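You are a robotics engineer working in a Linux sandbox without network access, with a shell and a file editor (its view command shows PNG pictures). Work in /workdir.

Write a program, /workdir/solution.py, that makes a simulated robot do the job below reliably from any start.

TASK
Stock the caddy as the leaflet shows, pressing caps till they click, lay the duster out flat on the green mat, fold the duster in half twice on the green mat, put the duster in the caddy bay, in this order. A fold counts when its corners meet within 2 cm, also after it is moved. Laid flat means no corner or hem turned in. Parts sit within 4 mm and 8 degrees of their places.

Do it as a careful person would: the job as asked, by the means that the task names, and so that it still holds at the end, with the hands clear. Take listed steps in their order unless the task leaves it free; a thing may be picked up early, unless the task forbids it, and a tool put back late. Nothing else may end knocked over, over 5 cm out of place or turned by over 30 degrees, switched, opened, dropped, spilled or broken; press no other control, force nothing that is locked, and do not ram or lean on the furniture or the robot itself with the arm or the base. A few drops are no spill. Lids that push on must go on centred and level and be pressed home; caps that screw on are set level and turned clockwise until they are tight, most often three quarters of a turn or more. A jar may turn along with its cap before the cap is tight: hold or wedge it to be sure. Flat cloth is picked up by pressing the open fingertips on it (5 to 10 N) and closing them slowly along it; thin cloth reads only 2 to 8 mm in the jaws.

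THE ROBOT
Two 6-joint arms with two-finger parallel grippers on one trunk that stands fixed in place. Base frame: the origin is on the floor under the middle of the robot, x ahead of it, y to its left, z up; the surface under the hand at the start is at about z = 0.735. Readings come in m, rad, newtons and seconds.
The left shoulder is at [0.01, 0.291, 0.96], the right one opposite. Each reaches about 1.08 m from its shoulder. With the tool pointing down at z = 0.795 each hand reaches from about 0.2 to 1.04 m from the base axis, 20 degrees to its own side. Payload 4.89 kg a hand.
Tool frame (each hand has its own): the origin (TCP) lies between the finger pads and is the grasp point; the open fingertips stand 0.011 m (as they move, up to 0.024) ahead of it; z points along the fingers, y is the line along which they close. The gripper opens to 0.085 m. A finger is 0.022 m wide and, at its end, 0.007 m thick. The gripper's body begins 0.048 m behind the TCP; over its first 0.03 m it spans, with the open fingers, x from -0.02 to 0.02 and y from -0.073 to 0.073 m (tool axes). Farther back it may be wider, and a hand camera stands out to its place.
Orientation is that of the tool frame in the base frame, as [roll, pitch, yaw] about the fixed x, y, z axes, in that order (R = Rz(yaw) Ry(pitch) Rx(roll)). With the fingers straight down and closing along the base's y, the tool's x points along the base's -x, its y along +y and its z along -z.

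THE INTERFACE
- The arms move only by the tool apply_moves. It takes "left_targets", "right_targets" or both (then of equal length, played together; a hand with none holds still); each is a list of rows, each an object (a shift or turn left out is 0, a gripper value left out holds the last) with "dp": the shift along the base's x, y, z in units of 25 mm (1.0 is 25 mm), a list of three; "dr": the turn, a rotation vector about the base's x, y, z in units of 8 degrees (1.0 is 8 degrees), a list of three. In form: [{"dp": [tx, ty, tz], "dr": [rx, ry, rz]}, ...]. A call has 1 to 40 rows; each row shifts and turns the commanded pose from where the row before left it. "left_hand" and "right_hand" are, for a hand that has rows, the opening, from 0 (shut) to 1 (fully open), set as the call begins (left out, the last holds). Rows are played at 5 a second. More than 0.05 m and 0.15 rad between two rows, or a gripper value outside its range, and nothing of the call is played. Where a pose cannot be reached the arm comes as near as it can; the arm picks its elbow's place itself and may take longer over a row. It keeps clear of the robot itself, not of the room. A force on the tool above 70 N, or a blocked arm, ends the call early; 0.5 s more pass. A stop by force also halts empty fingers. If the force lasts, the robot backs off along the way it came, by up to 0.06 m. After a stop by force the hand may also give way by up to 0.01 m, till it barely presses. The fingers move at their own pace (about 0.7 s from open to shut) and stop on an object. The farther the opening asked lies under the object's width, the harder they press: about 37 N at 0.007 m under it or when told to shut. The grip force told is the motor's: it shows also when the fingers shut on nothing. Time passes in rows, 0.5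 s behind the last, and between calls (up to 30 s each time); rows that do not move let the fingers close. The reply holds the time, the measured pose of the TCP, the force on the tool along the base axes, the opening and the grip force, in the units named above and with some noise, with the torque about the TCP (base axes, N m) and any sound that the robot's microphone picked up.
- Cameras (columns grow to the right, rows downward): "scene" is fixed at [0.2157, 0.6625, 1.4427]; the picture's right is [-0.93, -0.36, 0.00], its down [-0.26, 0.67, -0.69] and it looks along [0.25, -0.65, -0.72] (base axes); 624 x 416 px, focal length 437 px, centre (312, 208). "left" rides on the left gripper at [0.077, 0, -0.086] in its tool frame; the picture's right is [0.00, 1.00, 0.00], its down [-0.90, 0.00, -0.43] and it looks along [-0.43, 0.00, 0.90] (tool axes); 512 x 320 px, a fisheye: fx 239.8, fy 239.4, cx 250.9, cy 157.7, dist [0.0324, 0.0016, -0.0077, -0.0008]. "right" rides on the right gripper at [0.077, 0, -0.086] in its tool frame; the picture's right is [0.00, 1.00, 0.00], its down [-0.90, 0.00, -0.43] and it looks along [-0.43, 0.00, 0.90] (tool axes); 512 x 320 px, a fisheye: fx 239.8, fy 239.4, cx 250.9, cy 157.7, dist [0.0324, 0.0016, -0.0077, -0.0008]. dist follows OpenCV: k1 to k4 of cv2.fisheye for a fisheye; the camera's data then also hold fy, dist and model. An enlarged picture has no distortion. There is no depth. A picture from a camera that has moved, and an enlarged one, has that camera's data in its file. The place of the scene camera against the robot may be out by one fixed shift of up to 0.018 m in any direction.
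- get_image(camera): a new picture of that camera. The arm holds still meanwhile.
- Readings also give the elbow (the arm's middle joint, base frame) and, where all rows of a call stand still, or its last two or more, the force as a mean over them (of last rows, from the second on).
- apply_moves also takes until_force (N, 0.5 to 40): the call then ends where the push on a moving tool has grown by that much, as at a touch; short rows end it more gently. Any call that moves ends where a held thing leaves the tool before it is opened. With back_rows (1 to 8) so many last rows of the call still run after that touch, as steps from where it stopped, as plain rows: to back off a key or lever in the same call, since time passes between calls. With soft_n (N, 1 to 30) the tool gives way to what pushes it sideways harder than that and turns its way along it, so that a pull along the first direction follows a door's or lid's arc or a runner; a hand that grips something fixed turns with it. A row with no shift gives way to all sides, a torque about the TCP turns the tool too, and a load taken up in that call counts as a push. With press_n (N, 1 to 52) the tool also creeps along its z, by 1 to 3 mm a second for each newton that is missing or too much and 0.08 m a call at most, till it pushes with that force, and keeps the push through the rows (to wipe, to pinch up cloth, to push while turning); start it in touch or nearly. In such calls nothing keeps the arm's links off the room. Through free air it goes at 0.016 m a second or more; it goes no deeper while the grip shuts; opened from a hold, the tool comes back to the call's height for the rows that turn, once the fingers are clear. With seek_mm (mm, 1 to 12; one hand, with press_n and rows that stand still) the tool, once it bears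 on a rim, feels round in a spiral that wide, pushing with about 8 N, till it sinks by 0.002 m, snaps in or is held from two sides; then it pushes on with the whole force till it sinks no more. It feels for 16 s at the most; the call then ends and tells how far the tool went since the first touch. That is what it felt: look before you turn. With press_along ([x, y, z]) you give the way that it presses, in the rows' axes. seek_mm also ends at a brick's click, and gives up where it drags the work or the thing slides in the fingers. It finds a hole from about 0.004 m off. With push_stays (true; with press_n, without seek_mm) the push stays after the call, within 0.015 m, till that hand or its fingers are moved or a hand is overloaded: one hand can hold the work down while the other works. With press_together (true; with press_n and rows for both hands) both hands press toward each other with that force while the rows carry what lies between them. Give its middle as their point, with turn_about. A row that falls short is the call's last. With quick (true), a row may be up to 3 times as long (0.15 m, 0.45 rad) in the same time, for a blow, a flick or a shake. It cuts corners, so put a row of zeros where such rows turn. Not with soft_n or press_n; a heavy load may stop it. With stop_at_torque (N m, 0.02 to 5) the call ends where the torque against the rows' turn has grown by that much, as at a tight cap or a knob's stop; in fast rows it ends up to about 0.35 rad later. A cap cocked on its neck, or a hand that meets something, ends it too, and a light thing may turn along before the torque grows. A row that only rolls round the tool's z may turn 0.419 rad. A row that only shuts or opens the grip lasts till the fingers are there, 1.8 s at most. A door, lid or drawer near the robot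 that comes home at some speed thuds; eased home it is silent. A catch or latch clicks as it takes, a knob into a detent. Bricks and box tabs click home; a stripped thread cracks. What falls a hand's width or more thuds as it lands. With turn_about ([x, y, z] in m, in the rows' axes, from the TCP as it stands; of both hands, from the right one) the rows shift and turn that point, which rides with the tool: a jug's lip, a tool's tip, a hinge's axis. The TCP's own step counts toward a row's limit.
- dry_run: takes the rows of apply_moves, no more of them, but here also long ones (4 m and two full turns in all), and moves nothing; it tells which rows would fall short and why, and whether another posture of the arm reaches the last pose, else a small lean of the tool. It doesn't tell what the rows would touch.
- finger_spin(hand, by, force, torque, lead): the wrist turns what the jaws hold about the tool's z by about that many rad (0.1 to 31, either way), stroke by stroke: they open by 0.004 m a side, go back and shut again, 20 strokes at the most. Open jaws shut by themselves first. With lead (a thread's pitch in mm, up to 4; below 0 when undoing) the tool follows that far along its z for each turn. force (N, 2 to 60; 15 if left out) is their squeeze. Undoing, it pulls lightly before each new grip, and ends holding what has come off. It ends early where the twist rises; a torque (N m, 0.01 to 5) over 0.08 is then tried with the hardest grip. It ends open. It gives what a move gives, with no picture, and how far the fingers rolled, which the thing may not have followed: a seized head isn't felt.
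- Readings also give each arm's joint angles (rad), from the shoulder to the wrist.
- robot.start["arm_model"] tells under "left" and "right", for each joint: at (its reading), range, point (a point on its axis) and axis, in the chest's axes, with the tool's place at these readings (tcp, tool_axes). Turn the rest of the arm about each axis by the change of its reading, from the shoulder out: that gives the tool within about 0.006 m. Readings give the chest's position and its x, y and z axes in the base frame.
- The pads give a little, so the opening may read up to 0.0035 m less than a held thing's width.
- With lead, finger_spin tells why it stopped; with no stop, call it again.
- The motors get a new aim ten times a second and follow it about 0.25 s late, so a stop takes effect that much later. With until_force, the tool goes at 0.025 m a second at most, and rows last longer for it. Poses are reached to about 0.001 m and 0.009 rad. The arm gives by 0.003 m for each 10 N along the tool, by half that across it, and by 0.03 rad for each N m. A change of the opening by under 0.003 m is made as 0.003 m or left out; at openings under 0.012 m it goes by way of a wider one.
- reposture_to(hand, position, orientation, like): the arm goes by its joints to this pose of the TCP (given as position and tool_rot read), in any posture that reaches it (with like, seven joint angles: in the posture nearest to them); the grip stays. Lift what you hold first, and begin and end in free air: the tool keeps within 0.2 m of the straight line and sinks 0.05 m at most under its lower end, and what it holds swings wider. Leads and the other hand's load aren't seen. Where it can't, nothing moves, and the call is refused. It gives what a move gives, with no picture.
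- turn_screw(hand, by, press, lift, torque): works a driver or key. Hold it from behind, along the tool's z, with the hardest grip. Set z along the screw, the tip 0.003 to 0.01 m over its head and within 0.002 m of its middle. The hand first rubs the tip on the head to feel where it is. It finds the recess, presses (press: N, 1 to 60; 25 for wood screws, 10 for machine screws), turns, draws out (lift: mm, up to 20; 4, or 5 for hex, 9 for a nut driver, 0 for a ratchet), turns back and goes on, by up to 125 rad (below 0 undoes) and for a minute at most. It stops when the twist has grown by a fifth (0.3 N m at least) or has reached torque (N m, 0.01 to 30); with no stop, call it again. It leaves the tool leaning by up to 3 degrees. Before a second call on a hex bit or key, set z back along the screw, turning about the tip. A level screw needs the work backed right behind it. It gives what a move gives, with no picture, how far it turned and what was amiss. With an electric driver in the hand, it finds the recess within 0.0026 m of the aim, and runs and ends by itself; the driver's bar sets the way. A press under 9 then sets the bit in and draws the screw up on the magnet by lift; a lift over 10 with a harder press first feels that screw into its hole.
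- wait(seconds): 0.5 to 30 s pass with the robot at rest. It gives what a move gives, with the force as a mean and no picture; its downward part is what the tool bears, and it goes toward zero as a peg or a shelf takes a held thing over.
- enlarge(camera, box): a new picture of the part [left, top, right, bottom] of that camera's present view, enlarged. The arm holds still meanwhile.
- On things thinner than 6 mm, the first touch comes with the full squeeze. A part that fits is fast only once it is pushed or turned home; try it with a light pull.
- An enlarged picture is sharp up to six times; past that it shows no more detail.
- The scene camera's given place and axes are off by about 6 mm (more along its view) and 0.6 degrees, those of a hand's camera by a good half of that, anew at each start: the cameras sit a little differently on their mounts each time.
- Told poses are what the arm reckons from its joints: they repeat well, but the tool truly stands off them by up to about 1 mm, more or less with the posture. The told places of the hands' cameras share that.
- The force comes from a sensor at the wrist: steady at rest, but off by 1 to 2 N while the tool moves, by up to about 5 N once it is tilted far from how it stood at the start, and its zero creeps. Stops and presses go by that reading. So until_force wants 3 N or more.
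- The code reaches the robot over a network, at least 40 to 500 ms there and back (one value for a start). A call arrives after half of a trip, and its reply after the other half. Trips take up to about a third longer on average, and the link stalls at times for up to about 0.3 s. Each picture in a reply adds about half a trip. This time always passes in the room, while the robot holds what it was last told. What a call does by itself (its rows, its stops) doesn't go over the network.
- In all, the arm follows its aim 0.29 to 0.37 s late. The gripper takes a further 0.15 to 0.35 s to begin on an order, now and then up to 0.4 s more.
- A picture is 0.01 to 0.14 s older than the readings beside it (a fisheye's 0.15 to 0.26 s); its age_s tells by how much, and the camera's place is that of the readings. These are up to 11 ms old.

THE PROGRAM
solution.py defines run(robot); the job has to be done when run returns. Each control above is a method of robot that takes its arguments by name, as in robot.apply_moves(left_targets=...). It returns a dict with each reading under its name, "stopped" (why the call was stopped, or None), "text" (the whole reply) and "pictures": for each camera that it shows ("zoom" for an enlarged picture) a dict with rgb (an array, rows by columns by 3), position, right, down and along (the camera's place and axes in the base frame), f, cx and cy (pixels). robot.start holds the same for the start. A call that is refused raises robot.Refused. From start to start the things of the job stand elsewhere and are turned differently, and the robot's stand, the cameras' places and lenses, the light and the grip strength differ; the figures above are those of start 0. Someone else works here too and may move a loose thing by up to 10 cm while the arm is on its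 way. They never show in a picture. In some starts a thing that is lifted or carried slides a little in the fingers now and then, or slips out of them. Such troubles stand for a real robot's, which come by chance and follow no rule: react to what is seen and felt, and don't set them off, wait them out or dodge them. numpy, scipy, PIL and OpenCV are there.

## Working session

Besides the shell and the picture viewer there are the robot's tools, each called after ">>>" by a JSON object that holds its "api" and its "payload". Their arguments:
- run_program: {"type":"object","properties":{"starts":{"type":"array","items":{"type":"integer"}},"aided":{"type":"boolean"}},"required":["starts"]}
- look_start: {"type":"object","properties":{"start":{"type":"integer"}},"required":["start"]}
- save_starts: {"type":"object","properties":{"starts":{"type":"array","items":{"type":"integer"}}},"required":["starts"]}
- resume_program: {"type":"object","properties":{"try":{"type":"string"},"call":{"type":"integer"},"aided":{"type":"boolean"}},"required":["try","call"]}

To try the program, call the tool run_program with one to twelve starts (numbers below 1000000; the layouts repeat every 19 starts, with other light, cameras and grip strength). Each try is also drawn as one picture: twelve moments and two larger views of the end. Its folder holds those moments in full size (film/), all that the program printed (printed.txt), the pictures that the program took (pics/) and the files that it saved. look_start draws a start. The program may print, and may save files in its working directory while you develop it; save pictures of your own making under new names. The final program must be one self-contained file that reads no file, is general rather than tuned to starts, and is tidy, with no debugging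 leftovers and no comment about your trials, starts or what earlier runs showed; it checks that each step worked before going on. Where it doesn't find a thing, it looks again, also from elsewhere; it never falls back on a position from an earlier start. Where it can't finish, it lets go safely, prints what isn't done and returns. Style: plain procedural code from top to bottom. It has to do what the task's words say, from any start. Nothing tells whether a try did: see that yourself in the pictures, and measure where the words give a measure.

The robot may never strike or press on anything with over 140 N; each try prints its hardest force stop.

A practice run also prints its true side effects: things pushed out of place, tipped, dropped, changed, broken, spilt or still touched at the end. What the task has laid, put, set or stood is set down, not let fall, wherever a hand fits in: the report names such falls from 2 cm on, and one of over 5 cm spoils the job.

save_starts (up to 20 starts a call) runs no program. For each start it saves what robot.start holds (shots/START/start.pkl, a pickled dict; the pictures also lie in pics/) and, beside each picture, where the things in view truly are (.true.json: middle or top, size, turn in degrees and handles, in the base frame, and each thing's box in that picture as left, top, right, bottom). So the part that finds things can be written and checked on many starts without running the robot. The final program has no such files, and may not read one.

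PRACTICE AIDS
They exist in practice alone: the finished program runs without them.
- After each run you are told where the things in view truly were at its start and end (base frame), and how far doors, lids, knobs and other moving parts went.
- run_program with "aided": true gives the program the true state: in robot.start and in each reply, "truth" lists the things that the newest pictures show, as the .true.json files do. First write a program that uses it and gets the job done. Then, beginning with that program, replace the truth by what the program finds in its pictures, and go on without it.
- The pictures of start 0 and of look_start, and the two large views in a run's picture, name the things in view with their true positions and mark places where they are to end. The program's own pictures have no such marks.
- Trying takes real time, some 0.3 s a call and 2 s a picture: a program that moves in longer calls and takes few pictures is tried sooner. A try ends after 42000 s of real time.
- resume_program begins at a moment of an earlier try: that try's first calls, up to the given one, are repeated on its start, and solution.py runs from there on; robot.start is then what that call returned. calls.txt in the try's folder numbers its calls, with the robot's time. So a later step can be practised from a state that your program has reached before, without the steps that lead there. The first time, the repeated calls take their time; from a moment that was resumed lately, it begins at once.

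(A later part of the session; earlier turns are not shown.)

```bash
cd /workdir && grep -B6 -A1 "passed its limit" runs/089_start95/log.txt runs/089_start110/log.txt -h | grep -v "^ \|^Trace\|^$" | cut -c1-250; grep -h -B3 -A2 "c588\] STOP" runs/089_start107/log.txt | cut -c1-200
```

```text
[1496 w7060 c914] folded? 0 share 0.99 [-5. -3. -1.  3.] [ 2. 10.  4.  8.] -4 7
[1496 w7060 c914] corner right 0.01 draw
[1513 w7106 c923] corner left 0.007 draw
[1533 w7139 c936]  T view 0.97 0.756 [[637, 28, 745], [628, 314, 742], [340, 313, 746], [353, 30, 756]]
[1533 w7139 c936] STAGE 0 0
[1533 w7139 c936] folded? 0 share 0.99 [-6. -3. -1.  3.] [3. 6. 4. 8.] -4 7
[1540 w7153 c940] STOP stopped in row 1 (left hand): the force on the tool passed its limit at 96 N (the readings are from after the stop); the commanded pose is now the measured one
[1541 w7153 c940] TROUBLE el({hand: raised(here(hand), 0.752)}, 3)
--
RuntimeError: an arm ran into something
[1557 w7179 c949]  T view 0.97 0.756 [[637, 28, 745], [628, 314, 742], [339, 312, 746], [353, 30, 756]]
[1557 w7179 c949] STAGE 0 0
[1557 w7179 c949] folded? 0 share 0.99 [-5. -2. -1.  2.] [2. 6. 3. 7.] -4 7
[1563 w7194 c953] STOP stopped in row 1 (left hand): the force on the tool passed its limit at 113 N (the readings are from after the stop); the commanded pose is now the measured one
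[1564 w7194 c953] TROUBLE el({hand: raised(here(hand), 0.752)}, 3)
--
RuntimeError: an arm ran into something
[1580 w7221 c962]  T view 0.97 0.756 [[637, 28, 745], [628, 314, 742], [339, 312, 746], [353, 30, 756]]
[1580 w7221 c962] STAGE 0 0
[1580 w7221 c962] folded? 0 share 0.99 [-5. -3. -1.  3.] [2. 6. 4. 7.] -3 7
[1586 w7236 c966] STOP stopped in row 1 (left hand): the force on the tool passed its limit at 112 N (the readings are from after the stop); the commanded pose is now the measured one
[1587 w7236 c966] TROUBLE el({hand: raised(here(hand), 0.752)}, 3)
--
[898 w2883 c583] corner right 0.005 draw
[913 w2921 c591] corner left 0.006 draw
[928 w2953 c599] corner left 0.019 wipe
[944 w2980 c609]  T view 1.0 0.751 [[712, 96, 745], [675, 381, 751], [387, 348, 738], [425, 56, 738]]
[944 w2980 c609] STAGE 0 0
[944 w2980 c609] folded? 0 share 1.01 [-1.  1.  1.  5.] [4. 3. 4. 7.] -4 5
[950 w2999 c613] STOP stopped in row 1 (left hand): the force on the tool passed its limit at 88 N (the readings are from after the stop); the commanded pose is now the measured one
[951 w2999 c613] TROUBLE el({hand: raised(here(hand), 0.752)}, 3)
[822 w2388 c556] folded? 0 share 0.99 [-11.  -1.   1.   6.] [3. 3. 6. 1.] -2 4
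[859 w2480 c578]  T view 0.99 0.753 [[399, 79, 753], [691, 66, 746], [705, 360, 743], [409, 367, 742]]
[859 w2480 c578] folded? 0 share 1.0 [-6. -0.  2.  4.] [2. 2. 1. 1.] -4 1
[877 w2540 c588] STOP stopped in row 1 (right hand): the held thing left the tool; the commanded pose is now the measured one
[885 w2572 c589] pinched ['right', 'left'] [0.0022, 0.0022] [0.7647, 0.7653]
[905 w2684 c600]  T view 0.51 0.756 [[406, 253, 738], [703, 252, 738], [706, 249, 750], [411, 258, 741]]
```

```bash
cd /workdir && cat plans.py | head -20; python3 plans.py 8 195 runs/089_start111:725-1140 runs/089_start97:675-1200 runs/089_start95:1085-1200
```

```text
import sys,glob,re,cv2,numpy as np
# plans.py cols size RUN[:from-to] ... -> v/b.png : cropped plan views
cols,size=int(sys.argv[1]),int(sys.argv[2]); tiles=[]
for a in sys.argv[3:]:
    r,_,rg=a.partition(':'); lo,hi=(map(int,rg.split('-')) if rg else (0,99999))
    fs=sorted(glob.glob(f'runs/{r}/plan_*.png'),key=lambda f:int(re.findall(r'(\d+)\.png',f)[0]))
    for f in fs:
        n=int(re.findall(r'(\d+)\.png',f)[0])
        if not lo<=n<=hi: continue
        im=cv2.resize(cv2.imread(f)[70:530,70:530],(size,size),interpolation=cv2.INTER_AREA)
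        cv2.putText(im,f"{r.split('start')[1]}:{n}",(3,14),0,0.5,(255,255,255),1); tiles.append(im)
while len(tiles)%cols: tiles.append(np.zeros_like(tiles[0]))
cv2.imwrite('v/b.png',np.vstack([np.hstack(tiles[i:i+cols]) for i in range(0,len(tiles),cols)]))Traceback (most recent call last):
  File "/workdir/plans.py", line 13, in <module>
    cv2.imwrite('v/b.png',np.vstack([np.hstack(tiles[i:i+cols]) for i in range(0,len(tiles),cols)]))
                          ~~~~~~~~~^^^^^^^^^^^^^^^^^^^^^^^^^^^^^^^^^^^^^^^^^^^^^^^^^^^^^^^^^^^^^^^^
    return _nx.concatenate(arrs, 0, dtype=dtype, casting=casting)
           ~~~~~~~~~~~~~~~^^^^^^^^^^^^^^^^^^^^^^^^^^^^^^^^^^^^^^^
ValueError: need at least one array to concatenate
```

View /workdir/v/b.png

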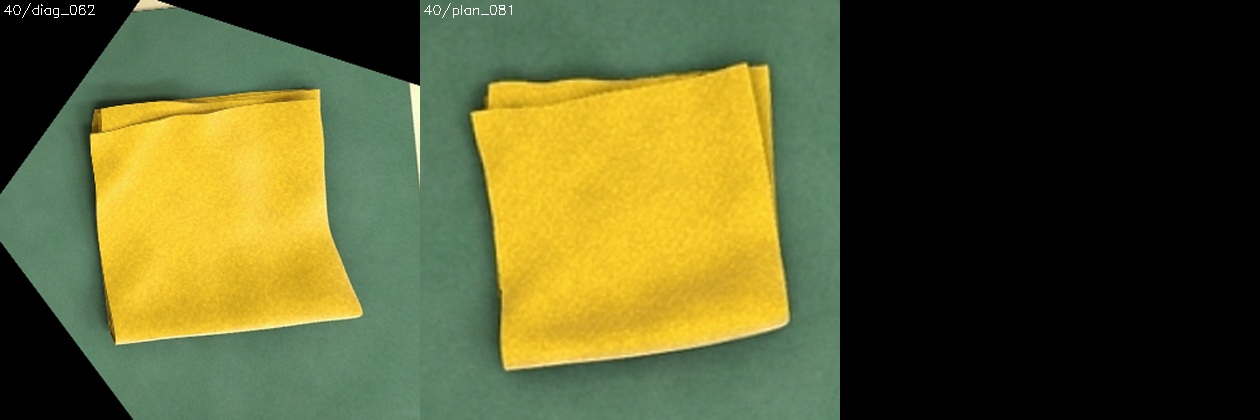

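```bash
cd /workdir && python3 plans.py 9 175 089_start111:725-1140 089_start97:675-1200 089_start95:1085-1200; grep -c . runs/089_start95/calls.txt; sed -n '937,942p' runs/089_start95/calls.txt;  sed -n '976,984p' runs/089_start95/calls.txt
```

```text
1198
937 1533.8 s dry_run
938 1537.8 s apply_moves
939 1539.8 s apply_moves
940 1540.9 s apply_moves
941 1544.1 s apply_moves
942 1546.0 s apply_moves
976 1604.4 s dry_run
977 1608.2 s apply_moves
978 1610.2 s apply_moves
979 1612.8 s apply_moves
980 1613.8 s apply_moves
981 1615.2 s apply_moves
982 1616.8 s apply_moves
983 1618.1 s apply_moves
984 1618.3 s dry_run
```

View /workdir/v/b.png

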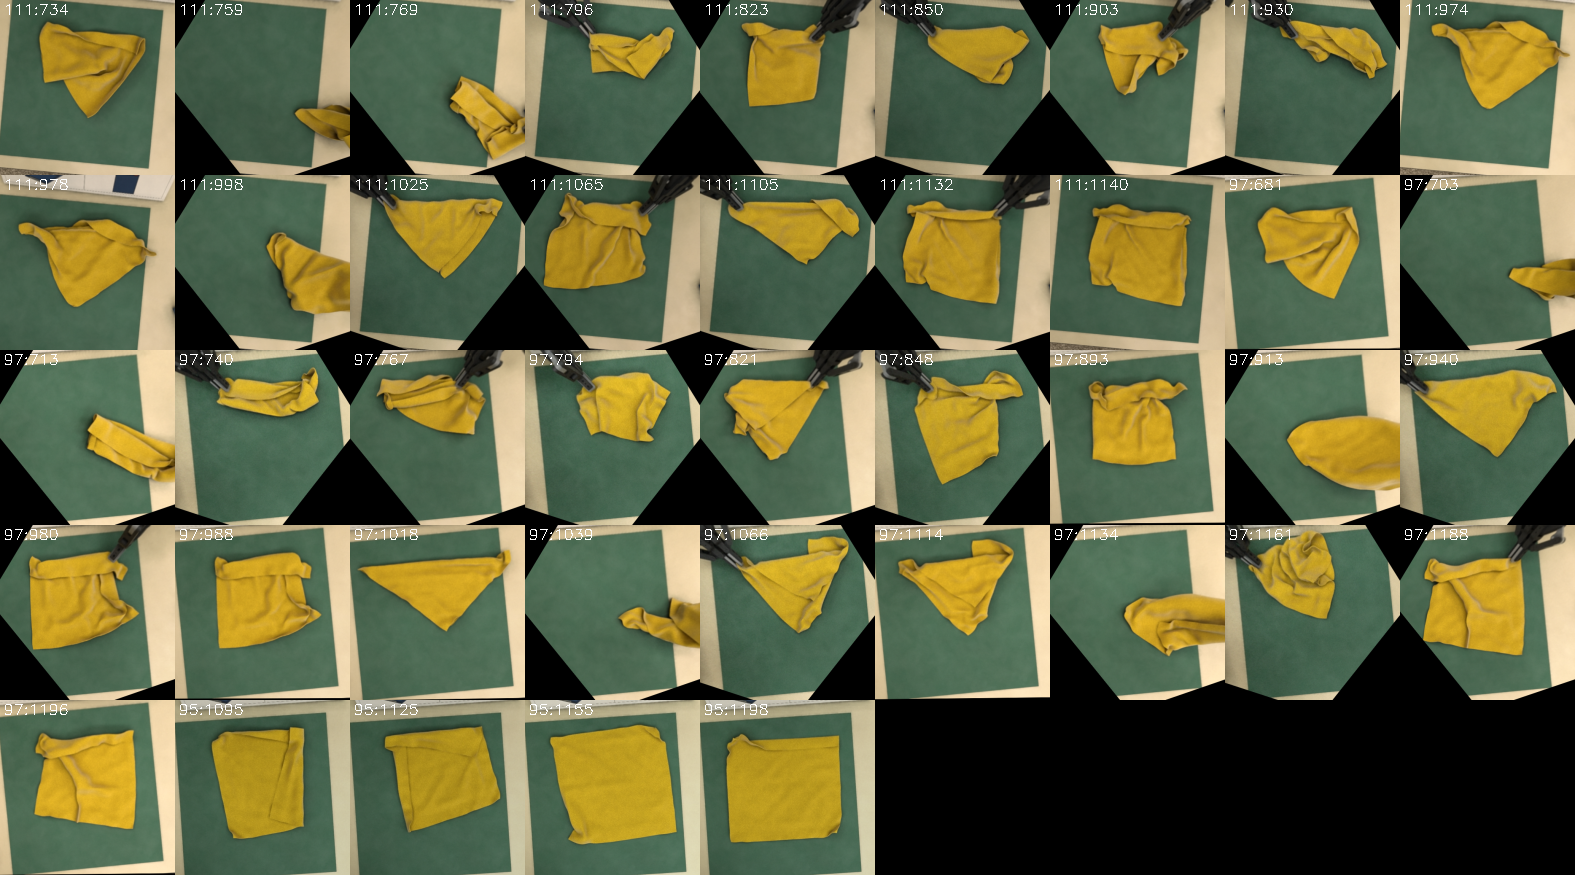

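```bash
cd /workdir && python3 plans.py 9 175 089_start108:390-1140 089_start95:400-890
```

```text
(no output)
```

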